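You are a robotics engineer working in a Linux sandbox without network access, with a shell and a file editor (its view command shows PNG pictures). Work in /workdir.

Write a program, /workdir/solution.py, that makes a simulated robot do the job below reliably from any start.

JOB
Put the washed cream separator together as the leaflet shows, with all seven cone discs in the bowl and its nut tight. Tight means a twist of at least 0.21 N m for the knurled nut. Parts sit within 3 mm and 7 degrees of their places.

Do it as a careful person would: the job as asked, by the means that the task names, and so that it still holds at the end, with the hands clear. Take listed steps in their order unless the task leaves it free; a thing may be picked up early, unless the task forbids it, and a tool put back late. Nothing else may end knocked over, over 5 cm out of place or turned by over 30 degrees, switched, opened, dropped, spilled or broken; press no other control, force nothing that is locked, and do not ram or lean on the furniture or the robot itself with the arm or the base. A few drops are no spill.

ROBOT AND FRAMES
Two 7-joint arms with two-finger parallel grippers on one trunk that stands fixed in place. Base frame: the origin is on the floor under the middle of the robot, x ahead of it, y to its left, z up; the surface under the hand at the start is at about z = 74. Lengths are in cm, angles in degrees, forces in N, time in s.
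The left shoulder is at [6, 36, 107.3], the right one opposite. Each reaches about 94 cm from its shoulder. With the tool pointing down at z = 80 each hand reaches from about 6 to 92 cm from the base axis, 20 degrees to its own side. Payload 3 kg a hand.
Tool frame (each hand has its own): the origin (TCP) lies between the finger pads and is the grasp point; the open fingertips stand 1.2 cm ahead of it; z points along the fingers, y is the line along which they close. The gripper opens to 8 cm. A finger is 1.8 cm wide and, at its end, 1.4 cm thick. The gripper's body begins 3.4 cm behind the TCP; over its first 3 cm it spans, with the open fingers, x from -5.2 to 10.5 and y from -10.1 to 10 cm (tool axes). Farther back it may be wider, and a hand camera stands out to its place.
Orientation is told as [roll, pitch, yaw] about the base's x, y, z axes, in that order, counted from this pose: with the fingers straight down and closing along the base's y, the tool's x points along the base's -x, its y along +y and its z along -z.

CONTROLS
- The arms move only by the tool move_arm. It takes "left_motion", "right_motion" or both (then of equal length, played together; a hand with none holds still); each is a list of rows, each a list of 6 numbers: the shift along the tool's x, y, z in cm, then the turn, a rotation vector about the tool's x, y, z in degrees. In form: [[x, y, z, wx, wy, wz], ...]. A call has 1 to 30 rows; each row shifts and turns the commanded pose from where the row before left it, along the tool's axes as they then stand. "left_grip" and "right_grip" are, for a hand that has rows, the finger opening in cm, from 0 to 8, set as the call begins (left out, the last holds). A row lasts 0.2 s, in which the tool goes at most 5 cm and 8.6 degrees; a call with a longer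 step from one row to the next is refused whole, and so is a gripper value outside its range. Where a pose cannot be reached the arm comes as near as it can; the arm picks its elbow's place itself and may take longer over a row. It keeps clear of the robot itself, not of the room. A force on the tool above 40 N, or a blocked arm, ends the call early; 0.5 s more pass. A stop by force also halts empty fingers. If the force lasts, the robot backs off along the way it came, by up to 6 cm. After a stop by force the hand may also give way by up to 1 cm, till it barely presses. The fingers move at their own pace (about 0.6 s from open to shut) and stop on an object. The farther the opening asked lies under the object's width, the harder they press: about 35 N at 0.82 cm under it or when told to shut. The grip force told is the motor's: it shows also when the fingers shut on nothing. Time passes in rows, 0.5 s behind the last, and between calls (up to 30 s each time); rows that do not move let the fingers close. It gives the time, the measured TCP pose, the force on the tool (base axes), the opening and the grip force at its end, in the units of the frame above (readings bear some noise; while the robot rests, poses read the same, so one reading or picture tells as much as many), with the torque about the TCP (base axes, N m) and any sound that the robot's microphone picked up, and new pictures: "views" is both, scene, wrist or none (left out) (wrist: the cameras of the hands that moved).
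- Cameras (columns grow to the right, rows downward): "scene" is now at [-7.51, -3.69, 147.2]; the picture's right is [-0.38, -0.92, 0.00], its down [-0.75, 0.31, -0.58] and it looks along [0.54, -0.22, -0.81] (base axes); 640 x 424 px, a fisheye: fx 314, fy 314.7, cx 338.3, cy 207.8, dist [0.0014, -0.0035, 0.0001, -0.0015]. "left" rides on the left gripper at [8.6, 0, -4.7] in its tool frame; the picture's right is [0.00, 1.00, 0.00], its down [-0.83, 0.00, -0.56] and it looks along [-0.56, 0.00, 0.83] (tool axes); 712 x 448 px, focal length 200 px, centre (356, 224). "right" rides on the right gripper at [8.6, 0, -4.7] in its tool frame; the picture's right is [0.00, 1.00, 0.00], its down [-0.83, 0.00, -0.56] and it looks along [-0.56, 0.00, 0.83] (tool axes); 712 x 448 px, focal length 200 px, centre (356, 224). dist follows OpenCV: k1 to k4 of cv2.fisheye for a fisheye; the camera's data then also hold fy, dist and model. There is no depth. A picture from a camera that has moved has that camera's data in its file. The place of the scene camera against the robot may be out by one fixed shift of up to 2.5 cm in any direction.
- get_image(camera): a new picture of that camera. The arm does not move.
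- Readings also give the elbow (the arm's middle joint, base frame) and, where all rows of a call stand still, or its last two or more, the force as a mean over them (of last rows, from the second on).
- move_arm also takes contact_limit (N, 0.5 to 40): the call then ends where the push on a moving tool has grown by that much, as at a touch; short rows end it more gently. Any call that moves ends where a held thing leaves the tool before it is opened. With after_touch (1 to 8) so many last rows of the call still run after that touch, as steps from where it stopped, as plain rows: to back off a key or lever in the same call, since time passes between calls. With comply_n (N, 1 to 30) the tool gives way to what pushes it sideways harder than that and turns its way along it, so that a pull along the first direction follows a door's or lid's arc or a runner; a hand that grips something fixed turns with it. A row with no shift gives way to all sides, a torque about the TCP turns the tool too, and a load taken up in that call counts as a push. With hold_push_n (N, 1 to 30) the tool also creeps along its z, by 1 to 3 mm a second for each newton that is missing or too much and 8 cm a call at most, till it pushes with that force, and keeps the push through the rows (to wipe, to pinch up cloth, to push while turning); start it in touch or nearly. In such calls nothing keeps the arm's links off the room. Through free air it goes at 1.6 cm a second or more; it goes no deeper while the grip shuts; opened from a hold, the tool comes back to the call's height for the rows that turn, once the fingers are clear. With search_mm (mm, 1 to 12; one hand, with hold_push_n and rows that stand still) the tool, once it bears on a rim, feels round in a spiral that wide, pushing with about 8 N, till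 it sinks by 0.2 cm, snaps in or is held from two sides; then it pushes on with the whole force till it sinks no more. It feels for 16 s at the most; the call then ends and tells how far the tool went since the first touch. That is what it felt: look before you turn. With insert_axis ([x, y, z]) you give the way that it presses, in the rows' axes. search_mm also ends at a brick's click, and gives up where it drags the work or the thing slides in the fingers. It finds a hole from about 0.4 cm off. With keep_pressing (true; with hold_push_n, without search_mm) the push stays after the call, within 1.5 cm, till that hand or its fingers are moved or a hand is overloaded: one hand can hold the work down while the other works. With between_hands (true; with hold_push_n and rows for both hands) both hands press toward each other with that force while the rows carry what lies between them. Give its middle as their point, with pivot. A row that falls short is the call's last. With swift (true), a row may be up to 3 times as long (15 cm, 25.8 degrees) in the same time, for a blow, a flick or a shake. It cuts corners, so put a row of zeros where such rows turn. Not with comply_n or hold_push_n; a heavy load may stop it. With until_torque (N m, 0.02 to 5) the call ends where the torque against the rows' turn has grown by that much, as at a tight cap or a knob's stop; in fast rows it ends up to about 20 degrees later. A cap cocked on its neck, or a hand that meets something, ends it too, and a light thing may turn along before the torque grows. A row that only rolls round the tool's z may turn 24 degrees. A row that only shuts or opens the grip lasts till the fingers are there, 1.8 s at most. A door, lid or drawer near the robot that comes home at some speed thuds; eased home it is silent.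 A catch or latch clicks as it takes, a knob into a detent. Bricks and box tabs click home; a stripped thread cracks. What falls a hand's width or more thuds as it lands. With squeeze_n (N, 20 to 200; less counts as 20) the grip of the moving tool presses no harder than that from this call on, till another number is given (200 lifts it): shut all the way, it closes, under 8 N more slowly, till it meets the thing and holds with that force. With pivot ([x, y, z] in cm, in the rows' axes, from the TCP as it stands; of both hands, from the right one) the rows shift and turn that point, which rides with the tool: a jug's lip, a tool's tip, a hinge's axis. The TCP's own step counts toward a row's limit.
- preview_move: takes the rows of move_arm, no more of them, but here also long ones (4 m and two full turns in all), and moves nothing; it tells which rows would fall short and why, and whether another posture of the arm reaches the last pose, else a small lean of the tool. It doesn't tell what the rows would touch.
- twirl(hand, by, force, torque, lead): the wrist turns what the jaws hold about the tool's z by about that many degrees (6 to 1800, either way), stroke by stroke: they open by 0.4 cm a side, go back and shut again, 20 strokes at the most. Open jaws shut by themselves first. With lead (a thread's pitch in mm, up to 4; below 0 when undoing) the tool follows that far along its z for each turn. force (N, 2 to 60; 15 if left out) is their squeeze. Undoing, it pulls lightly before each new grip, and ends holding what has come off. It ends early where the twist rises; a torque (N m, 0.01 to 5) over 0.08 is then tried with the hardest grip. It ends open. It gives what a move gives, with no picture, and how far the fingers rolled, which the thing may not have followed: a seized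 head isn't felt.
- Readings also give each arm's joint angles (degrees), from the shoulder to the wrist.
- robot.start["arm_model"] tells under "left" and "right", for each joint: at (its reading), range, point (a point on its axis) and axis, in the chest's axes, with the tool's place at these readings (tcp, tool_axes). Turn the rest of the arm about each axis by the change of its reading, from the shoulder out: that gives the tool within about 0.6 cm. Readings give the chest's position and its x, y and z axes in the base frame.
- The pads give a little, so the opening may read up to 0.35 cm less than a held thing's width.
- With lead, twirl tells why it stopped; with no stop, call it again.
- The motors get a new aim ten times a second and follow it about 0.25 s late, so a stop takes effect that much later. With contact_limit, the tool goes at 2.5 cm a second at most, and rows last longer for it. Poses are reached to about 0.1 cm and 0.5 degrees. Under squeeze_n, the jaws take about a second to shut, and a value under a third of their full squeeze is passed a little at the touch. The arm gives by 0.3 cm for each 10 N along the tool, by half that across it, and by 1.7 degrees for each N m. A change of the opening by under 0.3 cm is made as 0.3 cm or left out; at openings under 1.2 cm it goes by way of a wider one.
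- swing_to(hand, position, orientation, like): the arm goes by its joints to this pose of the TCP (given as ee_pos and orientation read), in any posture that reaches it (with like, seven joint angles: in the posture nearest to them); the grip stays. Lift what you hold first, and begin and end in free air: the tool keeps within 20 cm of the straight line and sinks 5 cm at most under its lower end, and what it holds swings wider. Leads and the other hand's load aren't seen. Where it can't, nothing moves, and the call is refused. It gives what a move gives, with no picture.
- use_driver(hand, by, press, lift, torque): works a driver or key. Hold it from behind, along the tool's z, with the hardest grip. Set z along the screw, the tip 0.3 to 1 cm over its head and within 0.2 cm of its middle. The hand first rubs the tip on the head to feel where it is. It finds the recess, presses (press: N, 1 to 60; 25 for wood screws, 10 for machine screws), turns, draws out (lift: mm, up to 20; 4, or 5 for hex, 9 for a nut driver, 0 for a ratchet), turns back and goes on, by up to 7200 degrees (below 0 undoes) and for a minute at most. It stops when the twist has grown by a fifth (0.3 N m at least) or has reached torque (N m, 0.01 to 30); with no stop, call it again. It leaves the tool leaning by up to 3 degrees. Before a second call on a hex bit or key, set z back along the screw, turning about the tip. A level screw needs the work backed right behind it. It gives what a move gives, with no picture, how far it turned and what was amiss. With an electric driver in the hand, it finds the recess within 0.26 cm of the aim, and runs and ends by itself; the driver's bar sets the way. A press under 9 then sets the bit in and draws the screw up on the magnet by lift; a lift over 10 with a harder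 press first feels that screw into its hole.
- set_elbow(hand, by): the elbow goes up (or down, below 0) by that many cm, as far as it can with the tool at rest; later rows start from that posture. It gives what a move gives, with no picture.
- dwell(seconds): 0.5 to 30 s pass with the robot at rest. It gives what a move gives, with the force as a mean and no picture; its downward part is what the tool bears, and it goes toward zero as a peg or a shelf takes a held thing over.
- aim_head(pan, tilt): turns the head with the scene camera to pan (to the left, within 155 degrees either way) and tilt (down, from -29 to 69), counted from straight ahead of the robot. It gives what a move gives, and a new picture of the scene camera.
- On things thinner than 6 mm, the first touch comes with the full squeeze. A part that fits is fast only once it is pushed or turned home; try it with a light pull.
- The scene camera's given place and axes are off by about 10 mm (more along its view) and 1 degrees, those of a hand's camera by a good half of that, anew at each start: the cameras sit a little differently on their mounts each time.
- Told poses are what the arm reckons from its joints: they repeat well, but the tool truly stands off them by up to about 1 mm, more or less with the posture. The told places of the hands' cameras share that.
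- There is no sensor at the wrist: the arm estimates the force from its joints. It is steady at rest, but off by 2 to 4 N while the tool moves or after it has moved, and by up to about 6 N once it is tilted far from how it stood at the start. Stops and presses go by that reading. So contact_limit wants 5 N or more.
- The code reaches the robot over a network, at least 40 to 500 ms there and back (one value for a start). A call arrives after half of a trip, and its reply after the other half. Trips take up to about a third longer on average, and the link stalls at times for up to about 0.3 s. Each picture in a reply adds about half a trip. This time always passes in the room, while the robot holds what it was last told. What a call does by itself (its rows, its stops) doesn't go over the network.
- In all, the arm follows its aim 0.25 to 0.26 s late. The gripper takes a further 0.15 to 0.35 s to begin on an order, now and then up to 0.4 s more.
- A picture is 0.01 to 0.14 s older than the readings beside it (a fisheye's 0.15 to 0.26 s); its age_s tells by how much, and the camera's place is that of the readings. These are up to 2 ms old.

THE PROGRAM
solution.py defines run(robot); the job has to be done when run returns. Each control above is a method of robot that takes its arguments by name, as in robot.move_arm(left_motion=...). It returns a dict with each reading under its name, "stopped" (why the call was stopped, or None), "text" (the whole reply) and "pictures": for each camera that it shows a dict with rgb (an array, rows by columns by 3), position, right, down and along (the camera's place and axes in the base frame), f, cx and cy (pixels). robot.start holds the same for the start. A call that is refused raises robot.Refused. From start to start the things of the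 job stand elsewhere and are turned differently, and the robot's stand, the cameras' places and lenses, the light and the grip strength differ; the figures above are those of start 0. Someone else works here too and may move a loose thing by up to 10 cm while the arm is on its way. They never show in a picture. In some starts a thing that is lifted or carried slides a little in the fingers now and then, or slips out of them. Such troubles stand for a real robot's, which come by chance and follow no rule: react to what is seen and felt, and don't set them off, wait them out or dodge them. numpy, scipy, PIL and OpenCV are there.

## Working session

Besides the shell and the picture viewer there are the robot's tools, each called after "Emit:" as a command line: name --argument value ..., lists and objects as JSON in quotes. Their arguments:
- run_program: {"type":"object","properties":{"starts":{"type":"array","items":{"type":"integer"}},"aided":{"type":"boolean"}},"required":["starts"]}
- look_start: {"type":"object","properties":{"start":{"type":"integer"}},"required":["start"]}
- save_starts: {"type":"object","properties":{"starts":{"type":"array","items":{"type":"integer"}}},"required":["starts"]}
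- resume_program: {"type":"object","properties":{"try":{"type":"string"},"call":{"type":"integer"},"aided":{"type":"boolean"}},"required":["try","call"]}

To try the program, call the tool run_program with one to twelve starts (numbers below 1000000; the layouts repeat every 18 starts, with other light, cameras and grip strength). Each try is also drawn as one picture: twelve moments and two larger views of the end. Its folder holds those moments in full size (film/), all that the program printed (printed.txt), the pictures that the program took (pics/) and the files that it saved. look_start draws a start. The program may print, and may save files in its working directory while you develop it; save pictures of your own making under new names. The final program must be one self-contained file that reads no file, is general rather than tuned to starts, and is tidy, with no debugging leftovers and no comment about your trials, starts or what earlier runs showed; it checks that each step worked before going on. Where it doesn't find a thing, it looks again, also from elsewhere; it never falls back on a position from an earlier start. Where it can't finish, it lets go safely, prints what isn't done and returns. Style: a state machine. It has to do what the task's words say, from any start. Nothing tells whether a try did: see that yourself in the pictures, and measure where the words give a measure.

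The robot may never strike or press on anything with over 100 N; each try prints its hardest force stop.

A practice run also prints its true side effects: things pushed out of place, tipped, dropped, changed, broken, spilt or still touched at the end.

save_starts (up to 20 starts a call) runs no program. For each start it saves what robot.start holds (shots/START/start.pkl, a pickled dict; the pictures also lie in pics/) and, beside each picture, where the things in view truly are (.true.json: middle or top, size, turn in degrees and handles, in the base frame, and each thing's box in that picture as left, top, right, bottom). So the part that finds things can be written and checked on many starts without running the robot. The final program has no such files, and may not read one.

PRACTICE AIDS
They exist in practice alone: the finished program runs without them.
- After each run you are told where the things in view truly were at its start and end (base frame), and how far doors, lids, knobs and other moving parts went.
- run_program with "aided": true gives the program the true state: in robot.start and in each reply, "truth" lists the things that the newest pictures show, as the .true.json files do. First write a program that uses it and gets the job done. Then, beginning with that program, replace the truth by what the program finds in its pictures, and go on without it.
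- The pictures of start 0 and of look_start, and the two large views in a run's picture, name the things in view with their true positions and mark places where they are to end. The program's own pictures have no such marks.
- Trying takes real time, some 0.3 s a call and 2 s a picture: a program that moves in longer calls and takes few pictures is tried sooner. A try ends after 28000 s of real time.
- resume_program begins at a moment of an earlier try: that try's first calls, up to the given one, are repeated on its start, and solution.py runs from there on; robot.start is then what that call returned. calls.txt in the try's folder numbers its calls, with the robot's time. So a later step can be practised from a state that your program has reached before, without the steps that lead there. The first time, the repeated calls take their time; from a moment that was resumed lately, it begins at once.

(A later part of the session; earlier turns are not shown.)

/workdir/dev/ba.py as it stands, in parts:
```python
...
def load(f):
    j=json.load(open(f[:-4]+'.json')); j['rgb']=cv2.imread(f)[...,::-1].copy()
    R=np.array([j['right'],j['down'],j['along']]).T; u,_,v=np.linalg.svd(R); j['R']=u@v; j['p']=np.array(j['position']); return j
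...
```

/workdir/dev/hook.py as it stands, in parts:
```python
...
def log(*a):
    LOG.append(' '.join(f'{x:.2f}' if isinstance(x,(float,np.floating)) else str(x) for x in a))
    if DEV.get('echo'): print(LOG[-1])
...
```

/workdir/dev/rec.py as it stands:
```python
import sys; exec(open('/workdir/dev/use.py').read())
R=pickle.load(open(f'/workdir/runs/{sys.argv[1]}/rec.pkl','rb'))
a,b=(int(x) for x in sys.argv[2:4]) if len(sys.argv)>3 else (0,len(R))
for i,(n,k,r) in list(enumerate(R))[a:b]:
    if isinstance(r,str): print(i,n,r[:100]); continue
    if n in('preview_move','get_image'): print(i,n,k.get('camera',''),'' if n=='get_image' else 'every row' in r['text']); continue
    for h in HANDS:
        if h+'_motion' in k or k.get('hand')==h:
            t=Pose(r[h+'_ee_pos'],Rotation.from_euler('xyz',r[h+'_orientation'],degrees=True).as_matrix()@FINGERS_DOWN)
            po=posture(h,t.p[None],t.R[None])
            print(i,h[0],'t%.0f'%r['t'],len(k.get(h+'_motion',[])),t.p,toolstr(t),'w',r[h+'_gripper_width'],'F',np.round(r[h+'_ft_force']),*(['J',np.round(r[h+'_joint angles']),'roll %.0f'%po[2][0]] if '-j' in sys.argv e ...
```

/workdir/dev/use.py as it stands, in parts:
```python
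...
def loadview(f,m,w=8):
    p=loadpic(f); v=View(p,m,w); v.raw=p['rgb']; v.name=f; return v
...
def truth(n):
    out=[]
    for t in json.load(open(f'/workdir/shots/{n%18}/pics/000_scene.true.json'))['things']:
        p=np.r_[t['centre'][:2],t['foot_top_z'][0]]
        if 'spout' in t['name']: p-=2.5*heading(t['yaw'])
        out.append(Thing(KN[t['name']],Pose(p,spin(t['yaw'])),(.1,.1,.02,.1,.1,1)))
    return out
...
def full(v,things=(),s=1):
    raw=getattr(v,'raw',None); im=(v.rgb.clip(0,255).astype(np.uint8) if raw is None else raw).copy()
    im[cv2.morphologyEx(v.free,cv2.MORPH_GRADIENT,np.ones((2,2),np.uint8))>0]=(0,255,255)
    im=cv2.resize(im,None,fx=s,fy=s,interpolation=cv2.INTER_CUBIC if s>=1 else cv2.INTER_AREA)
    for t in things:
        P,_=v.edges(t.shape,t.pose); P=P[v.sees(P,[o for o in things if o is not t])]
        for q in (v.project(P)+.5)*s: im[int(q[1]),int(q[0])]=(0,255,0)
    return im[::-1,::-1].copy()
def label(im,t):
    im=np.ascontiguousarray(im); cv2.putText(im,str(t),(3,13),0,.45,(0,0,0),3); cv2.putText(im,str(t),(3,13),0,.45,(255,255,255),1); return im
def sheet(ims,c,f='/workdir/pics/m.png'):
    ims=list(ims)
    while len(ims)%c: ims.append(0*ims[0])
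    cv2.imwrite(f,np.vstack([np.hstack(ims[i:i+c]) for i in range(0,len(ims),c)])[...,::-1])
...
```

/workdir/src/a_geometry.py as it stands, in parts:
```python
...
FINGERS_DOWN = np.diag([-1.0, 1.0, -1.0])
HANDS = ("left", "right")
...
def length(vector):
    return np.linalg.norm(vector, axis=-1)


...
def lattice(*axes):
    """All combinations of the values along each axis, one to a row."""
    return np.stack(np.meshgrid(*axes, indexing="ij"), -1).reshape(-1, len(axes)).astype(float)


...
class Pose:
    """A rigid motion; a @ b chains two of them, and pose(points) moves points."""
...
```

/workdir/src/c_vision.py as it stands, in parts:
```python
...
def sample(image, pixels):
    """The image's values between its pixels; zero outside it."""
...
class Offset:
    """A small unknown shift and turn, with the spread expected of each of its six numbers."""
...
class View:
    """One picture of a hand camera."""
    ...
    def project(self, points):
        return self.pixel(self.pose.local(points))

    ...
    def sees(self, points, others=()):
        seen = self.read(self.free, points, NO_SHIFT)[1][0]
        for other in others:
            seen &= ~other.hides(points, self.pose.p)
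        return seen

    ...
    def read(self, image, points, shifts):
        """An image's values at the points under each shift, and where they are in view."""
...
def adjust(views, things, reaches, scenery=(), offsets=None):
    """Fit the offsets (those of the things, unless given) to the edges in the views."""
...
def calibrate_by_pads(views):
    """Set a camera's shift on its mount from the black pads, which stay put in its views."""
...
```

```bash
cd /workdir && cut -c1-200 runs/016_start0/log.txt
```

```text
survey drive [66.01 -7.02 73.98] 0.06 [ 0.07 -0.09  0.74 -0.26  0.03 -0.4 ] [-0.42  0.15  0.5  -0.62 -0.11  0.25]
STEP 0 base try 1 #32 t 69 right across [80.46 -8.77 74.04] 22/8 23/8 cost 4.09 
  #35 refit base score 0.65 d [ 0.03 -0.02  0.05] rot [ 0.  -0.4 -0. ] drift [0. 0. 0.] err [-0.01  0.    0.09] truetilt 0
  #40 refit_held base score 0.49 d [0.12 0.   0.11] rot [ 0.  -0.1 -0. ] drift [-0.06 -0.03 -0.05] err [-0.05 -0.06 -0.05] truetilt 0
  #42 move_arm [66.13 -6.99 88.79] w 1.61 stopped in row 6 (right hand): TOUCH 
  #63 move_arm [66.12 -7.03 87.55] w 1.61 stopped in row 7 (right hand): TOUCH 
  foot -0.04 xy [ 0.04 -0.05]
  #66 refit_seated base score 0.63 d [-0.12 -0.    0.18] rot [-0.  -0.5 -0. ] drift [-0.04 -0.03 -0.02] err [-0.11 -0.02  0.16] truetilt 0
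STEP 1 ring try 1 #69 t 143 left inside [77.43 14.18 75.88] -23/0 -37/0 cost 1.44 
  #70 refit ring score 0.75 d [ 0.02 -0.09 -0.01] rot [ 0.  0. -0.] drift [0. 0. 0.] err [-0.06 -0.11  0.02] truetilt 0
  #75 refit_held ring score 0.57 d [-0.04  0.04 -0.01] rot [ 0.1  0.2 -0. ] drift [ 0.02  0.07 -0.01] err [-0.03 -0.06 -0.06] truetilt 0
  foot 3.41 xy [-0.05 -0.04]
  #80 refit_seated ring score 0.76 d [-0.07  0.06  0.22] rot [ 1.   0.9 -0. ] drift [ 0.02  0.06 -0.01] err [-0.06  0.04  0.24] truetilt 0
STEP 2 disc try 1 #82 t 170 left across [57.3   3.31 76.09] -52/0 -37/0 cost 1.41 
  #83 refit disc score 0.64 d [-0.06 -0.07  0.  ] rot [ 0. -0. -0.] drift [0. 0. 0.] err [-0.06 -0.16 -0.05] truetilt 0
  #88 refit_held disc score 0.60 d [ 0.05  0.02 -0.04] rot [-0.  -0.2 -0. ] drift [ 0.01  0.07 -0.01] err [-0.   -0.06 -0.02] truetilt 0
  foot 3.43 xy [ 0.02 -0.05]
  #93 refit_seated disc score 0.65 d [-0.01 -0.02  0.06] rot [-0.3  0.2  0. ] drift [ 0.04  0.08 -0.01] err [-0.01 -0.04  0.05] truetilt 0
STEP 3 disc try 1 #95 t 192 left across [61.77 16.95 76.12] -52/0 -37/0 cost 1.45 
  #96 refit disc score 0.59 d [-0.01  0.    0.  ] rot [-0.  0.  0.] drift [0. 0. 0.] err [-0.04 -0.05 -0.02] truetilt 0
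  #101 refit_held disc score 0.63 d [-0.01 -0.04  0.02] rot [-0.1 -0.3  0. ] drift [ 0.01  0.1  -0.03] err [-0.01 -0.03 -0.01] truetilt 0
  foot 2.81 xy [-0.   -0.01]
  #106 refit_seated disc score 0.62 d [ 0.02 -0.01  0.02] rot [ 0.5  0.6 -0. ] drift [ 0.01  0.09 -0.02] err [ 0.03 -0.03  0.01] truetilt 0
STEP 4 disc try 1 #108 t 214 left across [64.02 23.78 76.12] 0/0 -37/0 cost 1.38 
  #109 refit disc score 0.59 d [ 0.01 -0.   -0.  ] rot [-0.  0.  0.] drift [0. 0. 0.] err [-0.07 -0.12 -0.02] truetilt 0
  #114 refit_held disc score 0.58 d [-0.03 -0.09  0.02] rot [-0.1 -0.  -0. ] drift [ 0.02  0.05 -0.02] err [-0.06 -0.06 -0.04] truetilt 0
  foot 2.53 xy [-0.03 -0.04]
  #119 refit_seated disc score 0.55 d [ 0.1  -0.01 -0.09] rot [ 0.4  0.4 -0. ] drift [ 0.    0.08 -0.02] err [ 0.01 -0.03 -0.11] truetilt 0
STEP 5 disc try 1 #121 t 237 left across [59.55 10.14 76.11] -37/0 -37/0 cost 1.42 
  #122 refit disc score 0.57 d [-0.02 -0.04  0.  ] rot [-0. -0. -0.] drift [0. 0. 0.] err [ 0.03 -0.1  -0.03] truetilt 0
  #127 refit_held disc score 0.58 d [ 0.07  0.03 -0.03] rot [-0.  -0.2  0. ] drift [ 0.01  0.07 -0.02] err [-0.01 -0.06 -0.03] truetilt 0
  foot 2.28 xy [ 0.04 -0.  ]
  #132 refit_seated disc score 0.50 d [ 0.08 -0.02 -0.01] rot [ 0.4 -0.4  0. ] drift [ 0.03  0.07 -0.  ] err [-0.01 -0.05 -0.02] truetilt 0
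STEP 6 disc try 1 #135 t 263 right across [52.33 12.51 76.11] 45/0 23/0 cost 0.74 
  #136 refit disc score 0.64 d [0.07 0.07 0.  ] rot [ 0.  0. -0.] drift [0. 0. 0.] err [ 0.1  -0.02 -0.02] truetilt 0
  #141 refit_held disc score 0.55 d [0.04 0.02 0.05] rot [0.5 0.3 0. ] drift [-0.05 -0.01 -0.03] err [ 0.06 -0.03 -0.05] truetilt 1
  foot 1.68 xy [0.05 0.07]
  #146 refit_seated disc score 0.52 d [ 0.08  0.01 -0.04] rot [ 0.6 -0.5 -0. ] drift [-0.05 -0.02 -0.03] err [ 0.08 -0.01 -0.06] truetilt 0
STEP 7 disc try 1 #148 t 286 right across [54.57 19.34 76.09] 53/0 23/0 cost 1.17 
  #149 refit disc score 0.64 d [0.12 0.06 0.  ] rot [ 0.  0. -0.] drift [0. 0. 0.] err [ 0.09 -0.01 -0.05] truetilt 0
  #154 refit_held disc score 0.65 d [ 0.07 -0.01  0.07] rot [ 0.3  0.4 -0. ] drift [-0.06 -0.01 -0.03] err [ 0.01  0.04 -0.12] truetilt 0
  foot 1.32 xy [-0.05 -0.  ]
  #159 refit_seated disc score 0.52 d [-0.04  0.   -0.07] rot [ 0.2 -0.7 -0. ] drift [-0.06 -0.05 -0.04] err [ 0.07 -0.02 -0.08] truetilt 0
STEP 8 disc try 1 #162 t 312 left across [56.81 26.16 76.13] -53/0 -37/0 cost 2.84 
  #163 refit disc score 0.63 d [-0.03  0.04 -0.  ] rot [ 0.  0. -0.] drift [0. 0. 0.] err [-0.02 -0.11 -0.02] truetilt 0
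  #168 refit_held disc score 0.55 d [0.03 0.03 0.03] rot [-0.2 -0.3  0. ] drift [ 0.02  0.06 -0.01] err [-0.04  0.02 -0.  ] truetilt 1
  foot 0.93 xy [0.01 0.03]
  #173 refit_seated disc score 0.53 d [ 0.09 -0.01 -0.05] rot [-0.2  0.2 -0. ] drift [ 0.02  0.08 -0.02] err [ 0.   -0.04 -0.06] truetilt 1
STEP 9 neck try 1 #175 t 334 left across [50.09  5.69 76.08] -45/0 -37/0 cost 2.66 
  #176 refit neck score 0.65 d [-0.03 -0.01 -0.  ] rot [ 0. -0. -0.] drift [0. 0. 0.] err [-0.03 -0.02 -0.02] truetilt 0
  #181 refit_held neck score 0.54 d [ 0.06 -0.02 -0.02] rot [-0.4  0.5  0. ] drift [ 0.02  0.07 -0.01] err [ 0.   -0.03 -0.02] truetilt 0
  foot 0.69 xy [-0.   -0.04]
  #186 refit_seated neck score 0.54 d [ 0.07 -0.07 -0.17] rot [-0.5 -1.1  0. ] drift [ 0.02  0.07 -0.02] err [ 0.08 -0.09 -0.14] truetilt 0
STEP 10 hood try 1 #188 t 355 left across [59.09 35.87 74.04] -0/0 -37/0 cost 1.20 
  #189 refit hood score 0.63 d [ 0.01  0.06 -0.  ] rot [-0. -0. -0.] drift [0. 0. 0.] err [-0.09 -0.08  0.09] truetilt 0
  #194 refit_held hood score 0.58 d [ 0.03 -0.1   0.04] rot [ 0.2 -0.3  0. ] drift [ 0.04  0.06 -0.01] err [-0.05 -0.05  0.05] truetilt 0
  #196 move_arm [66.11 -7.07 88.12] w 3.31 stopped in row 17 (left hand): TOUCH 
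  foot 0.05 xy [ 0.05 -0.05]
  #199 refit_seated hood score 0.54 d [ 0.01 -0.02  0.05] rot [-0.  -0.1  0. ] drift [ 0.04  0.08 -0.02] err [ 0.01 -0.04  0.08] truetilt 0
STEP 11 nut try 1 #201 t 381 left across [54.35 -6.83 73.95] 30/0 -37/0 cost 1.08 
  #202 refit nut score 0.59 d [ 0.01 -0.01  0.  ] rot [ 0. -0.  0.] drift [0. 0. 0.] 
  #207 refit_held nut score 0.51 d [ 0.05 -0.04 -0.07] rot [-0.   2.5 -0. ] drift [ 0.01  0.07 -0.03] 
  #209 move_arm [66.04 -7.04 90.28] w 2.60 stopped in row 9 (left hand): TOUCH 
  foot 0.92 xy [ 0.03 -0.01]
  #212 refit_seated nut score 0.57 d [-0.02 -0.    0.03] rot [-0.1 -0.4 -0. ] drift [ 0.02  0.09 -0.03] 
  #217 twirl [66.   -7.09 89.86] w 4.21 None {'fingers rolled': 1020.0, 'strokes': 7}
  #218 twirl [66.03 -7.   89.56] w 4.19 None {'fingers rolled': 900.0, 'strokes': 6}
  #219 twirl [66.06 -7.01 89.47] w 4.23 the twist at the wrist rose to the torque asked for {'fingers rolled': 326.0, 'strokes': 4}
STEP 12 milk try 1 #222 t 582 right channel [ 78.44 -27.33  74.04] 29/0 -45/0 cost 4.05 
  #223 refit milk score 0.57 d [ 0.01 -0.01 -0.01] rot [-0.   0.  -0.2] drift [0. 0. 0.] err [0.05 0.06 0.08] truetilt 0
  preview left hand would fall short: row 12, 13, 14, 15, 16, 17, 18, 19 (row 12: the arm would meet the other arm; short by 0.3 cm and 1.0 degrees; no clear posture reaches the last pose from here)
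  preview left hand would fall short: row 11, 12, 13, 14, 15, 16, 17 (row 11: the arm would meet the other arm; short by 1.9 cm and 4.0 degrees; no clear posture reaches the last pose from here)
  preview left hand would fall short: row 10, 11, 12, 13, 14, 15 (row 10: the arm would meet the other arm; short by 2.9 cm and 6.0 degrees; no clear posture reaches the last pose from here)
  preview left hand would fall short: row 10, 11, 12, 13, 14, 15 (row 10: the arm would meet the other arm; short by 0.6 cm and 1.0 degrees; no clear posture reaches the last pose from here)
  #232 refit_held milk score 0.40 d [ 0.74  0.13 -0.63] rot [-0.1 -6.2 -0.3] drift [-0.04 -0.04 -0.01] err [-0.39  0.54  0.43] truetilt 0
  preview left hand would fall short: row 16, 17, 18, 19 (row 16: the arm would meet the other arm; short by 1.7 cm and 4.0 degrees; no clear posture reaches the last pose from here)
  preview left hand would fall short: row 13, 14, 15, 16, 17 (row 13: the arm would meet the other arm; short by 0.8 cm and 2.0 degrees; no clear posture reaches the last pose from here)
  preview left hand would fall short: row 11, 12, 13, 14, 15 (row 11: the arm would meet the other arm; short by 0.7 cm and 1.0 degrees; no clear posture reaches the last pose from here)
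  preview left hand would fall short: row 12, 13, 14, 15 (row 12: the arm would meet the other arm; short by 0.4 cm and 1.0 degrees; no clear posture reaches the last pose from here)
  #239 refit_held milk score 0.38 d [-0.07  0.01 -0.09] rot [ 0.3 -0.2  0. ] drift [-0.01 -0.08  0.02] err [-0.26  0.41  0.54] truetilt 6
  #240 move_arm [61.2  -2.31 85.24] w 1.77 stopped in row 3 (right hand): TOUCH 
  #241 move_arm [61.2  -2.32 85.23] w 1.77 stopped in row 4 (right hand): TOUCH 
  #242 move_arm [61.23 -2.36 85.26] w 1.77 stopped in row 5 (right hand): TOUCH 
  preview left hand would fall short: row 16, 17, 18, 19, 20 (row 16: the arm would meet the other arm; short by 2.4 cm and 6.0 degrees; no clear posture reaches the last pose from here)
  preview left hand would fall short: row 13, 14, 15, 16, 17 (row 13: the arm would meet the other arm; short by 1.3 cm and 3.0 degrees; no clear posture reaches the last pose from here)
  preview left hand would fall short: row 11, 12, 13, 14, 15 (row 11: the arm would meet the other arm; short by 1.4 cm and 3.0 degrees; no clear posture reaches the last pose from here)
  preview left hand would fall short: row 12, 13, 14, 15 (row 12: the arm would meet the other arm; short by 0.6 cm and 1.0 degrees; no clear posture reaches the last pose from here)
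  #248 refit_held milk score 0.34 d [-0.5  -0.08  0.38] rot [-0.1  3.4  0.6] drift [-0.01 -0.06  0.01] err [0.05 0.08 0.15] truetilt 6
  #249 move_arm [60.96 -1.99 84.9 ] w 1.77 stopped in row 6 (right hand): TOUCH 
  #250 move_arm [60.99 -2.09 83.69] w 1.77 stopped in row 9 (right hand): TOUCH 
  foot 0.10 xy [0.02 0.04]
  #254 refit_seated milk score 0.62 d [ 0.14 -0.13 -0.05] rot [-0.2  0.1  0.4] drift [-0.05 -0.07 -0.01] err [ 0.07 -0.1  -0.03] truetilt 0
STEP 13 cream try 1 #256 t 624 right wall [ 57.94 -26.17  73.96] 69/0 38/0 cost 0.82 
  #257 refit cream score 0.69 d [ 0.03  0.02 -0.  ] rot [-0.1 -0.  -0.2] drift [0. 0. 0.] err [ 0.05  0.02 -0.05] truetilt 0
  #262 refit_held cream score 0.54 d [-0.   -0.01  0.04] rot [-0.1  0.1 -0. ] drift [-0.03 -0.01 -0.02] err [ 0.06  0.08 -0.05] truetilt 1
  #265 refit_held cream score 0.51 d [-0.02 -0.05 -0.08] rot [ 0.  0. -0.] drift [-0.05 -0.   -0.03] err [ 0.04  0.04 -0.02] truetilt 0
  #267 move_arm [ 69.17 -10.93  89.26] w 0.25 stopped in row 8 (right hand): TOUCH 
  foot 0.03 xy [0.08 0.01]
  #270 refit_seated cream score 0.64 d [-0.09  0.09 -0.03] rot [-0.4 -0.1  0.3] drift [-0.08  0.03 -0.03] err [-0.    0.05 -0.04] truetilt 0
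STEP 14 chamber try 1 #272 t 651 right wall [ 62.71 -48.36  74.06] 37/0 23/0 cost 0.31 
  #273 refit chamber score 0.70 d [-0.02 -0.06 -0.01] rot [ 0.  -0.   0.3] drift [0. 0. 0.] err [ 0.08 -0.    0.07] truetilt 0
  #278 refit_held chamber score 0.62 d [-0.06 -0.03  0.13] rot [ 0.2 -0.4  0.1] drift [-0.05  0.01 -0.03] err [ 0.03  0.09 -0.08] truetilt 0
  foot -0.04 xy [ 0.07 -0.07]
  #283 refit_seated chamber score 0.63 d [ 0.05 -0.08  0.01] rot [-0.1 -0.3 -0. ] drift [-0.06  0.02 -0.03] err [0.01 0.04 0.  ] truetilt 0
STEP 15 float try 1 #285 t 676 right across [ 44.69 -14.81  74.02] 30/8 23/8 cost 2.66 
  #286 refit float score 0.65 d [-0.02  0.05 -0.  ] rot [ 0.  0. -0.] drift [0. 0. 0.] err [0.07 0.05 0.02] truetilt 0
  #291 refit_held float score 0.60 d [0.01 0.   0.02] rot [-0.1 -0.4 -0. ] drift [-0.03 -0.01 -0.02] err [-0.    0.01 -0.02] truetilt 0
  #294 refit_held float score 0.61 d [ 0.16  0.   -0.15] rot [-0.  1. -0.] drift [-0.03  0.02 -0.02] err [-0.03 -0.06  0.14] truetilt 1
  #296 move_arm [66.39 -7.02 91.56] w 4.85 stopped in row 7 (right hand): TOUCH 
  foot 0.19 xy [-0.02  0.05]
  #299 refit_seated float score 0.71 d [ 0.1   0.08 -0.02] rot [ 0.1  1.3 -0. ] drift [-0.04 -0.01 -0.03] err [ 0.02  0.02 -0.05] truetilt 0
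STEP 16 vat try 1 #301 t 702 right wall [ 83.81 -47.8   74.1 ] 52/0 30/0 cost 0.19 
  #302 refit vat score 0.69 d [ 0.01 -0.06 -0.04] rot [ 0.   0.1 -0.2] drift [0. 0. 0.] err [0.12 0.04 0.07] truetilt 0
  #307 refit_held vat score 0.52 d [0.02 0.05 0.2 ] rot [-0.2 -0.1  0. ] drift [-0.06 -0.02 -0.04] err [ 0.11  0.01 -0.06] truetilt 0
  #309 move_arm [62.79 -1.33 96.81] w 0.16 stopped in row 8 (right hand): TOUCH 
  foot -0.05 xy [0.08 0.03]
  #312 refit_seated vat score 0.55 d [0.03 0.07 0.  ] rot [0.2 0.1 0. ] drift [-0.04 -0.   -0.03] err [ 0.04 -0.   -0.02] truetilt 0
STEP 17 stopper try 1 #315 t 731 left across [74.12 20.11 75.07] -30/8 -37/8 cost 1.94 
  #316 refit stopper score 0.63 d [-0.09 -0.25 -0.  ] rot [ 0.  0. -0.] drift [0. 0. 0.] 
  #321 refit_held stopper score 0.60 d [-0.04  0.15 -0.03] rot [-0.2 -1.8  0. ] drift [ 0.07  0.13 -0.03] 
  #324 refit_held stopper score 0.52 d [-0.05 -0.02 -0.04] rot [-0.1 -0.6  0. ] drift [ 0.06  0.1  -0.02] 
  #326 move_arm [ 66.13  -7.09 100.72] w 1.66 stopped in row 5 (left hand): TOUCH 
  #327 move_arm [ 66.03  -7.15 100.68] w 1.66 stopped in row 5 (left hand): TOUCH 
  #329 refit_held stopper score 0.52 d [ 0.09 -0.    0.  ] rot [ 0.1  1.  -0. ] drift [ 0.06  0.12 -0.03] 
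  #331 move_arm [ 66.09  -7.15 100.4 ] w 1.66 stopped in row 6 (left hand): TOUCH 
  foot 0.08 xy [-0.04 -0.03]
  #334 refit_seated stopper score 0.62 d [ 0.13 -0.14 -0.09] rot [ 0.5  0.5 -0. ] drift [0.1 0.1 0. ] 
```

View /workdir/runs/016_start0/film.png

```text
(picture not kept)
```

```bash
cd /workdir && grep -v preview runs/016_start7/log.txt | sed 's/drift \[[^]]*\]//; s/stopped in row//' | cut -c1-150 | awk 'NR<=32 || /STEP 1[0-7]/ || NR>70' | head -90
```

```text
survey drive [66.08 -7.05 74.02] 0.01 [ 0.74  0.16  0.17 -0.08 -0.4  -0.36] [-0.34 -0.39 -0.48  0.46  0.09 -0.11]
STEP 0 base try 1 #32 t 64 right across [80.22 -9.06 74.05] 23/8 23/8 cost 3.62 
  #35 refit base score 0.69 d [-0.01 -0.01  0.01] rot [-0.  -0.2  0. ]  err [0.11 0.02 0.06] truetilt 0
  #40 refit_held base score 0.57 d [-0.03 -0.1   0.13] rot [ 0.2 -0.4 -0. ]  err [ 0.1  -0.   -0.11] truetilt 0
  #42 move_arm [66.05 -6.96 88.61] w 1.54  8 (right hand): TOUCH 
  #60 move_arm [66.02 -6.93 87.5 ] w 1.54  7 (right hand): TOUCH 
  foot -0.08 xy [-0.01  0.02]
  #63 refit_seated base score 0.64 d [-0.08 -0.06  0.11] rot [ 0.1 -0.1  0. ]  err [-0.   -0.1   0.13] truetilt 0
STEP 1 ring try 1 #66 t 130 left inside [76.42 19.99 75.9 ] 52/0 -37/0 cost 1.08 
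  #67 refit ring score 0.73 d [-0.26 -0.38 -0.01] rot [-0.  0. -0.]  err [-0.14 -0.39  0.05] truetilt 0
  #72 refit_held ring score 0.54 d [-0.44 -0.14  0.19] rot [-0.2 -1.   0. ]  err [-0.22 -0.16 -0.17] truetilt 0
  foot 3.30 xy [ 0.03 -0.05]
  #77 refit_seated ring score 0.45 d [-0.1  -0.1  -0.59] rot [-0.5  0.7 -0. ]  err [-0.12 -0.15 -0.53] truetilt 0
STEP 2 disc try 1 #79 t 156 left across [63.81  9.04 76.1 ] -38/0 -37/0 cost 1.16 
  #80 refit disc score 0.60 d [-0.11  0.14  0.  ] rot [-0.  0. -0.]  err [-0.51 -0.01 -0.04] truetilt 0
  #85 refit_held disc score 0.38 d [ 0.48 -0.08 -0.37] rot [0.3 3.1 0. ]  err [-0.75  0.58  0.33] truetilt 1
  #87 move_arm [66.57 -7.41 88.52] w 5.26  6 (left hand): TOUCH 
  foot 6.08 xy [ 0.03 -0.06]
  #88 move_arm [66.57 -7.41 88.52] w 6.57 None {'heard': 'thud'}
  #90 refit_seated disc score 0.14 d [-0.1   0.1  -0.62] rot [-0.1 -0.2 -0. ]  err [-7.52  6.76  7.1 ] truetilt 8
STEP 3 disc try 1 #92 t 176 left across [64.34 23.37 76.1 ] -38/0 -37/0 cost 1.52 
  #93 refit disc score 0.59 d [-0.05  0.2   0.  ] rot [ 0. -0. -0.]  err [-0.52 -0.04 -0.04] truetilt 0
  #98 refit_held disc score 0.46 d [ 0.35 -0.15 -0.21] rot [ 0.1  1.9 -0. ]  err [-0.65  0.22  0.16] truetilt 0
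  #100 move_arm [66.41 -7.11 88.42] w 5.15  7 (left hand): TOUCH 
  foot 5.47 xy [-0.   -0.03]
  #103 refit_seated disc score 0.00 d [-0.14  0.11 -0.8 ] rot [-0.2 -1.3 -0. ]  
STEP 4 disc try 1 #105 t 198 left across [64.06 16.2  76.13] -22/0 -37/0 cost 1.12 
  #106 refit disc score 0.62 d [-0.07  0.08 -0.  ] rot [-0.  0. -0.]  
  #111 refit_held disc score 0.41 d [ 0.32 -0.15 -0.22] rot [ 0.3  2.6 -0. ]  
  #113 move_arm [66.56 -7.16 88.45] w 5.17  6 (left hand): TOUCH 
  foot 5.14 xy [ 0.11 -0.  ]
  #116 refit_seated disc score 0.34 d [-0.11  0.11 -0.64] rot [-0.3 -0.4  0. ]  err [-7.13  7.76  7.89] truetilt 8
STEP 10 hood try 1 #183 t 319 left across [72.66 41.89 74.03] 8/0 -37/0 cost 0.47 
STEP 11 nut try 1 #197 t 347 right across [47.72  7.24 73.94] 45/0 23/0 cost 0.47 
  #203 refit_held nut score 0.61 d [ 0.12 -0.14 -0.11] rot [-0.2 -0.3 -0. ]  
  #205 move_arm [66.25 -6.88 90.24] w 2.69  9 (right hand): TOUCH 
  foot 0.94 xy [0.07 0.02]
  #208 refit_seated nut score 0.65 d [-0.03  0.    0.1 ] rot [-0.1 -1.4 -0. ]  
  #212 twirl [66.07 -7.   89.88] w 4.24 None {'fingers rolled': 1020.0, 'strokes': 7}
  #213 twirl [66.08 -7.   89.44] w 4.24 None {'fingers rolled': 900.0, 'strokes': 6}
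  #214 twirl [65.98 -7.05 89.31] w 4.28 the twist at the wrist rose to the torque asked for {'fingers rolled': 319.0, 'strokes': 5}
STEP 12 milk try 1 #217 t 551 right channel [ 78.41 -22.79  74.07] -12/0 -45/0 cost 4.05 
  #218 refit milk score 0.49 d [ 0.02 -0.11 -0.  ] rot [ 0.  -0.  -0.3]  err [0.08 0.02 0.11] truetilt 0
  #227 refit_held milk score 0.47 d [-0.43  0.03  0.38] rot [0.6 1.7 0.3]  err [ 0.35 -0.27 -0.26] truetilt 0
  #234 refit_held milk score 0.40 d [ 0.16  0.02 -0.11] rot [-0.   0.1 -0.2]  err [ 0.27 -0.12 -0.09] truetilt 2
  #236 move_arm [60.68 -1.7  83.01] w 1.81  8 (right hand): TOUCH 
  foot -0.08 xy [ 0.01 -0.02]
  #239 refit_seated milk score 0.59 d [ 0.06 -0.06 -0.04] rot [-0.3 -0.3  0.3]  err [ 0.17 -0.14  0.01] truetilt 0
STEP 13 cream try 1 #241 t 576 right wall [ 54.92 -19.66  73.99] 61/0 83/0 cost 1.21 
  #242 refit cream score 0.71 d [ 0.03 -0.01 -0.01] rot [-0.1  0.  -0.2]  err [ 0.15 -0.07 -0.03] truetilt 0
  #247 refit_held cream score 0.57 d [ 0.13 -0.12  0.08] rot [ 0.   0.1 -1. ]  err [ 0.01  0.06 -0.11] truetilt 1
  #250 refit_held cream score 0.46 d [-0.01  0.01 -0.01] rot [-0.   0.1 -0.2]  err [ 0.08  0.09 -0.07] truetilt 1
  foot -0.07 xy [ 0.09 -0.02]
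  #255 refit_seated cream score 0.69 d [ 0.04 -0.02 -0.06] rot [-0.1 -0.2  0.7]  err [ 0.05 -0.02 -0.04] truetilt 0
STEP 14 chamber try 1 #257 t 602 right wall [ 56.72 -50.85  74.04] 44/0 23/0 cost 1.01 
  #258 refit chamber score 0.74 d [ 0.01 -0.06  0.  ] rot [0.  0.  0.6]  err [ 0.12 -0.1   0.05] truetilt 0
  #263 refit_held chamber score 0.68 d [-0.08 -0.11  0.01] rot [-0.6 -0.6 -0.1]  err [0.13 0.07 0.07] truetilt 0
  #265 move_arm [ 68.02 -11.47  91.57] w 0.31  8 (right hand): TOUCH 
  foot 0.05 xy [0.03 0.09]
  #268 refit_seated chamber score 0.63 d [ 0.03  0.02 -0.  ] rot [-0.  -0.3  0. ]  err [ 0.13 -0.01  0.03] truetilt 0
STEP 15 float try 1 #270 t 624 right across [51.99 -7.1  73.96] 8/0 23/0 cost 1.57 
  #271 refit float score 0.74 d [0.3  0.04 0.  ] rot [-0. -0.  0.]  err [ 0.09  0.04 -0.04] truetilt 0
  #276 refit_held float score 0.64 d [ 0.1  -0.1  -0.12] rot [-0.2 -0.7 -0. ]  err [ 0.03 -0.01  0.1 ] truetilt 0
  #279 refit_held float score 0.62 d [ 0.05 -0.02 -0.06] rot [ 0.1  0.1 -0. ]  err [ 0.01 -0.12  0.14] truetilt 1
  #281 move_arm [66.37 -6.94 91.45] w 4.84  6 (right hand): TOUCH 
  foot 0.16 xy [0.05 0.03]
  #284 refit_seated float score 0.70 d [0.11 0.07 0.08] rot [ 0.   0.4 -0. ]  err [ 0.05 -0.04  0.1 ] truetilt 0
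STEP 16 vat try 1 #286 t 647 right wall [ 77.23 -43.85  74.08] 0/0 30/0 cost 0.00 
  #287 refit vat score 0.68 d [ 0.04 -0.02 -0.03] rot [ 0.1  0.  -0. ]  err [ 0.17 -0.06  0.05] truetilt 0
  #292 refit_held vat score 0.59 d [-0.42 -0.1   0.08] rot [-0.5 -0.2  0.2]  err [ 0.15 -0.07  0.05] truetilt 1
  #294 move_arm [62.49 -1.37 96.81] w 0.22  8 (right hand): TOUCH 
  foot -0.02 xy [0.   0.02]
  #297 refit_seated vat score 0.56 d [0.01 0.04 0.01] rot [ 0.1 -0.1  0. ]  err [ 0.05 -0.07  0.03] truetilt 0
STEP 17 stopper try 1 #300 t 673 left across [76.56 26.51 75.06] -8/8 -37/8 cost 1.93 
  #301 refit stopper score 0.60 d [-0.08  0.08 -0.  ] rot [ 0.  0. -0.]  
  #306 refit_held stopper score 0.53 d [-0.06 -0.15 -0.1 ] rot [-0.6 -1.5  0.1]  
  #309 refit_held stopper score 0.44 d [-0.4  -0.09  0.4 ] rot [-0.6  2.   0.1]  
  #311 move_arm [ 66.03  -6.54 100.63] w 1.64  6 (left hand): TOUCH 
  foot -0.00 xy [-0.02 -0.01]
  #314 refit_seated stopper score 0.01 d [-0.08  0.02  0.84] rot [-0.2  0.4 -0. ]  
```

```bash
cd /workdir && ls runs/016_start7/pics | grep png | head -24 | tr '\n' ' '; ls runs/016_start7/pics | grep -c png; ls runs/016_start7/pics | head -8; grep -c preview runs/016_start7/log.txt; python3 dev/rec.py 016_start7 0 33; cat dev/cal_truth.py | head -40
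```

```text
000_left.png 000_right.png 000_scene.png 001_left.png 001_right.png 002_left.png 002_right.png 003_left.png 003_right.png 005_left.png 005_right.png 010_left.png 014_left.png 017_left.png 021_left.png 026_right.png 030_right.png 033_right.png 037_right.png 042_right.png 044_right.png 050_right.png 078_right.png 084_left.png 78
000_left.json
000_left.png
000_right.json
000_right.png
000_scene.json
000_scene.png
001_left.json
001_left.png
8
1 l t2 4 [ 50.48  27.98 100.66] -0/20 w 7.99 F [ 2. -0.  0.] {'views': 'wrist'} 
1 r t2 4 [ 50.4  -22.02 100.61] 0/20 w 7.99 F [-2.  1. -1.] {'views': 'wrist'} 
2 l t4 7 [ 50.44   3.95 100.6 ] 0/20 w 7.99 F [2. 1. 0.] {'views': 'wrist'} 
2 r t4 7 [ 50.42 -46.03 100.48] 0/20 w 7.99 F [-1.  1. -1.] {'views': 'wrist'} 
3 l t6 7 [ 70.32   4.07 102.81] 0/3 w 7.99 F [0. 1. 1.] {'views': 'wrist'} 
3 r t6 7 [ 70.33 -46.04 102.87] -0/3 w 7.99 F [-0.  1. -0.] {'views': 'wrist'} 
4 l t9 8 [ 70.22  28.   102.75] -0/3 w 7.99 F [1. 2. 0.] {'views': 'wrist'} 
4 r t9 8 [ 70.21 -22.02 102.76] 0/3 w 7.99 F [-1.  1. -1.] {'views': 'wrist'} 
5 r t30 12 [ 36.02 -42.07 107.98] 0/0 w 7.99 F [-2.  3. -1.]  
6 preview_move  True
7 l t33 12 [62.7  -8.54 92.59] 20/0 w 7.99 F [-0.  2.  0.] {'left_grip': 8.0} 
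8 get_image left 
9 preview_move  True
10 l t36 10 [62.9  -5.25 92.5 ] -30/0 w 7.99 F [-0.  0. -0.] {'left_grip': 8.0} 
11 get_image left 
12 preview_move  True
13 l t40 13 [67.53 -3.54 92.5 ] -110/0 w 7.99 F [-0.  1.  0.] {'left_grip': 8.0} 
14 get_image left 
15 preview_move  True
16 l t44 15 [68.07 -6.51 92.89] 170/10 w 7.99 F [-0.  2.  1.] {'left_grip': 8.0} 
17 get_image left 
18 l t50 28 [ 35.84  33.97 107.84] 0/0 w 7.99 F [ 0.  2. -0.]  
19 preview_move  True
20 r t54 14 [63.3  -5.16 92.65] -35/0 w 7.99 F [-1.  1. -2.] {'right_grip': 8.0} 
21 get_image right 
22 preview_move  True
23 r t57 12 [62.97 -9.12 92.46] 30/0 w 7.99 F [-1.  2. -1.] {'right_grip': 8.0} 
24 get_image right 
25 preview_move  True
26 r t60 13 [ 67.48 -10.79  92.49] 110/0 w 7.99 F [-1.  2. -2.] {'right_grip': 8.0} 
27 get_image right 
28 preview_move  True
29 r t64 12 [69.96 -7.46 92.46] 175/0 w 7.99 F [-1.  0. -1.] {'right_grip': 8.0} 
30 get_image right 
31 preview_move  True
32 r t83 24 [80.19 -9.12 89.49] 22/8 w 5.0 F [-1.  1. -1.] {'right_grip': 5.0} 
exec(open('/workdir/dev/use.py').read())
out={}
for d in sorted(glob.glob('runs/013_*')):
  n=int(d.split('start')[1]); T=truth(n); V={}
  for h in HANDS:
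    m=Offset([.8]*3+[.8]*3); V[h]=[loadview(f,m) for f in sorted(glob.glob(d+f'/pics/*{h}.png'))]
    calibrate_by_pads(V[h]); m0=m.value.copy(); t=time.time()
    adjust(V[h],T,(5,4,3,2,1.5,1.5),offsets=[m])
    print(n,h,m0[:3],m.value,m.value[:3]-m0[:3],round(time.time()-t,1)); out[n,h]=m.value.copy()
pickle.dump(out,open('dev/mounts.pkl','wb'))
```

```bash
cd /workdir && cat > dev/replay.py <<'EOF'
# helpers to work on a recorded run
exec(open('/workdir/dev/use.py').read())
def loadrun(name):
    d=f'/workdir/runs/{name}'; R=pickle.load(open(d+'/rec.pkl','rb'))
    for h in HANDS+('scene',):
        fs=[(f,json.load(open(f[:-4]+'.json'))) for f in sorted(glob.glob(d+f'/pics/*_{h}.png'),key=lambda f:int(os.path.basename(f).split('_')[0]))]; i=0
        for n,k,r in R:
            if not isinstance(r,str) and h in r['pictures']:
                p=r['pictures'][h]
                for j in range(i,len(fs)):
                    if 'position' not in fs[j][1] or length(np.array(fs[j][1]['position'])-p['position'])<.03: p['file']=fs[j][0]; i=j+1; break
    return R
def withrgb(r):
    r=dict(r); r['pictures']={h:dict(p,rgb=cv2.imread(p['file'])[...,::-1].copy()) for h,p in r['pictures'].items() if 'file' in p}; return r
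def reading(R,i):
    while isinstance(R[i][2],str) or 'left_ee_pos' not in R[i][2]: i-=1
    return R[i][2]
def toolat(R,i,h):
    r=reading(R,i); return Pose(r[h+'_ee_pos'],Rotation.from_euler('xyz',r[h+'_orientation'],degrees=True).as_matrix()@FINGERS_DOWN)
def viewat(R,i,h,m):
    p=withrgb(R[i][2])['pictures'][h]; v=View(p,m,reading(R,i)[h+'_gripper_width']); v.raw=p['rgb']; v.i=i; v.truth=R[i][2].get('truth'); return v
def viewsof(R,h,m,a=0,b=10**6):
    return [viewat(R,i,h,m) for i in range(a,min(b,len(R))) if not isinstance(R[i][2],str) and h in R[i][2]['pictures']]
class End(Exception): pass
class Fake:
    class Refused(Exception): pass
    def __init__(s,R): s.R=R; s.i=0; s.start=withrgb(R[0][2])
    def __getattr__(s,name):
        def f(**k):
            s.i+=1
            if s.i>=len(s.R) or s.R[s.i][0]!=name: raise End((s.i,name))
            if isinstance(s.R[s.i][2],str): raise s.Refused(s.R[s.i][2])
            return withrgb(s.R[s.i][2])
        return f
EOF
cat > /tmp/a.py <<'EOF'
exec(open('/workdir/dev/replay.py').read())
ims=[]
for n in (7,0):
  R=loadrun(f'016_start{n}')
  for h in HANDS:
    m=Offset([.8]*6); V=viewsof(R,h,m,0,31); calibrate_by_pads(V[:5]); print(n,h,'pads',m.value)
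    if n==7: ims.append(full(V[5],truth(n)))
    adjust(V,truth(n),(6,5,4,3,2,1.5,1.5),offsets=[m]); print('  true',m.value)
sheet(ims,2)
EOF
OMP_NUM_THREADS=1 python3 /tmp/a.py
```

```text
7 left pads [0. 0. 0. 0. 0. 0.]
  true [ 0.52  0.23  0.1  -0.13 -0.24 -0.11]
7 right pads [-0.33 -0.44 -0.6   0.    0.    0.  ]
  true [-0.33 -0.41 -0.5   0.58  0.12 -0.05]
0 left pads [0.07 0.04 0.65 0.   0.   0.  ]
  true [ 0.11 -0.07  0.71 -0.26  0.   -0.28]
0 right pads [-0.52  0.37  0.47  0.    0.    0.  ]
  true [-0.44  0.14  0.45 -0.56 -0.14  0.35]
```

View /workdir/pics/m.png

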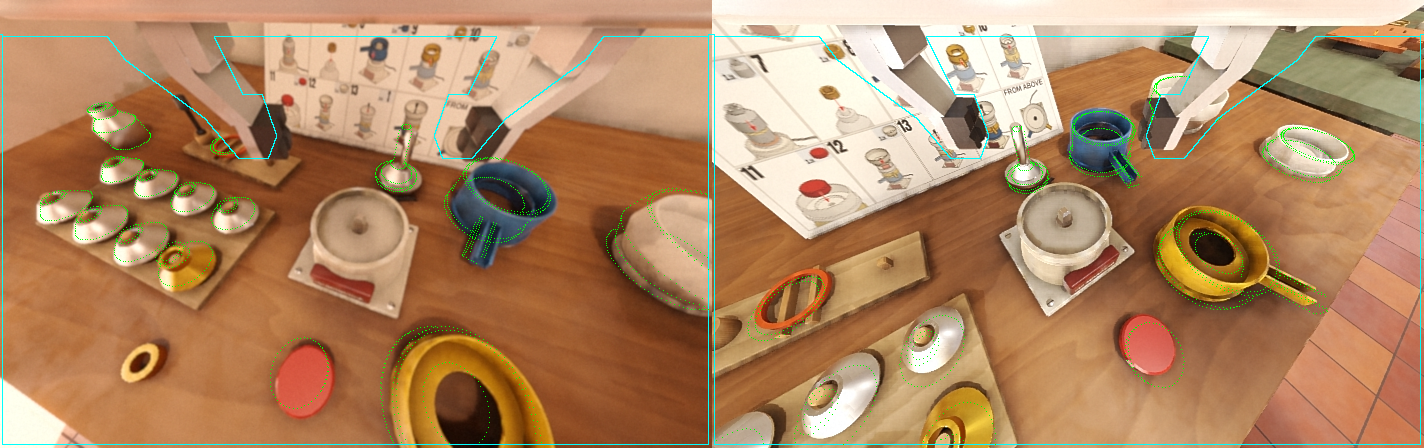

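```bash
cd /workdir && cat > /tmp/a.py <<'EOF'
exec(open('/workdir/dev/use.py').read())
rows=[]
for d in sorted(glob.glob('runs/01[346]_*')):
  for h in HANDS:
    fs=sorted(glob.glob(d+f'/pics/*{h}.png'))[:6]; I=np.array([cv2.imread(f)[...,::-1] for f in fs]).astype(np.float32)
    def c(x): x=np.log(np.median(x.reshape(-1,3),0)+8); return [x[0]-x[1],x[1]-x[2],np.exp(x[0])-8]
    palm=c(I[:,-8:,200:512]); p0=c(I[0,-8:,200:512])
    L=np.log(I[1:,20:250]+8); warm=L[...,0]-L[...,1]; 
    W=[]
    for f in fs[1:]:
        v=loadview(f,Offset([1]*6)); P=lattice(np.arange(50,80,1.),np.arange(-50,40,1.),[74]); P=P[v.sees(P)]; W.append(sample(v.rgb,v.project(P)))
    wood=c(np.vstack(W))
    rows.append(palm+p0+wood); 
    if '016' in d or abs(wood[0]-.45)>.08: print(d[5:],h[0],np.array(rows[-1]))
A=np.array(rows); print('mean',A.mean(0)); print('std',A.std(0)); print('wood-palm',(A[:,6:8]-A[:,:2]).std(0),'wood-p0',(A[:,6:8]-A[:,3:5]).std(0)); print(A.min(0),A.max(0))
EOF
OMP_NUM_THREADS=1 python3 /tmp/a.py
```

```text
013_start22 r [  0.07   0.06 211.     0.07   0.07 206.     0.36   0.51 143.78]
013_start24 l [  0.06   0.05 211.     0.05   0.04 218.     0.34   0.45 141.76]
013_start24 r [  0.08   0.16 191.     0.09   0.17 192.     0.33   0.53 149.77]
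013_start26 r [  0.21   0.16 179.     0.21   0.16 180.     0.35   0.53 169.23]
014_start20 l [  0.07   0.08 203.     0.05   0.07 209.     0.31   0.51 166.56]
014_start20 r [  0.12   0.08 179.     0.11   0.08 178.     0.33   0.5  148.76]
014_start28 r [  0.04   0.06 195.     0.05   0.07 189.     0.37   0.55 133.55]
014_start33 l [  0.07   0.14 170.     0.07   0.14 169.     0.37   0.56 140.96]
016_start0 l [  0.12   0.15 179.     0.12   0.15 179.     0.35   0.49 142.88]
016_start0 r [  0.15   0.14 182.     0.14   0.13 184.     0.38   0.55 153.62]
016_start7 l [  0.18   0.14 244.     0.11   0.14 255.     0.48   0.54 149.01]
016_start7 r [  0.07   0.07 243.     0.08   0.07 252.     0.39   0.47 155.82]
mean [  0.1    0.1  203.45   0.1    0.1  207.38   0.4    0.52 145.76]
std [ 0.04  0.04 23.33  0.04  0.04 25.81  0.04  0.03  9.93]
wood-palm [0.05 0.04] wood-p0 [0.05 0.04]
[  0.04   0.04 148.     0.04   0.01 159.     0.31   0.45 121.69] [  0.21   0.18 246.     0.21   0.19 255.     0.48   0.61 169.23]
```

```bash
cd /workdir && cat > /tmp/a.py <<'EOF'
exec(open('/workdir/dev/replay.py').read())
ims=[]
R=loadrun('016_start0'); m=Offset([1]*6)
def crop(R,i,h): return label(viewat(R,i,h,m).raw[::-1,::-1][10:330,176:536].copy(),i)
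ims+=[crop(R,i,'right') for i in (232,239,254)]+[crop(R,312,'right')]+[crop(R,i,'left') for i in (316,321,324,334)]
sheet(ims,4)
EOF
OMP_NUM_THREADS=1 python3 /tmp/a.py; python3 - <<'EOF'
import json
j=json.load(open('/workdir/shots/0/pics/000_scene.true.json')); print(j.keys()); print([ (k,v) for k,v in j.items() if k!='things']); print(j['things'][-1])
EOF
```

```text
dict_keys(['time_s', 'things'])
[('time_s', 0.0)]
{'name': 'milk vat', 'centre': [83.7, -47.9, 77.1], 'size': [13.8, 13.8, 6.2], 'yaw': -72.0, 'tilt': 0, 'foot_top_z': [74.0, 80.2], 'box': [336, 80, 373, 112]}Traceback (most recent call last):
  File "/tmp/a.py", line 5, in <module>
    ims+=[crop(R,i,'right') for i in (232,239,254)]+[crop(R,312,'right')]+[crop(R,i,'left') for i in (316,321,324,334)]
          ~~~~^^^^^^^^^^^^^
  File "/tmp/a.py", line 4, in crop
    def crop(R,i,h): return label(viewat(R,i,h,m).raw[::-1,::-1][10:330,176:536].copy(),i)
                                  ~~~~~~^^^^^^^^^
  File "<string>", line 21, in viewat
KeyError: 'right'
```

View /workdir/pics/m.png

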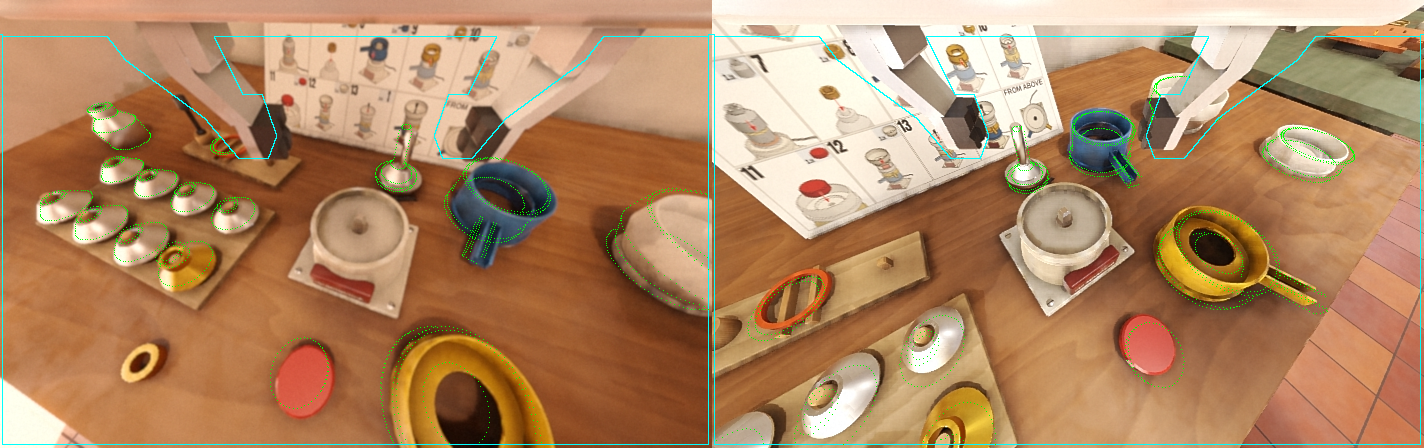

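```bash
cd /workdir && sed -i 's/(232,239,254)/(228,235,254)/' /tmp/a.py && OMP_NUM_THREADS=1 python3 /tmp/a.py || rm pics/m.png
```

```text
(no output)
```

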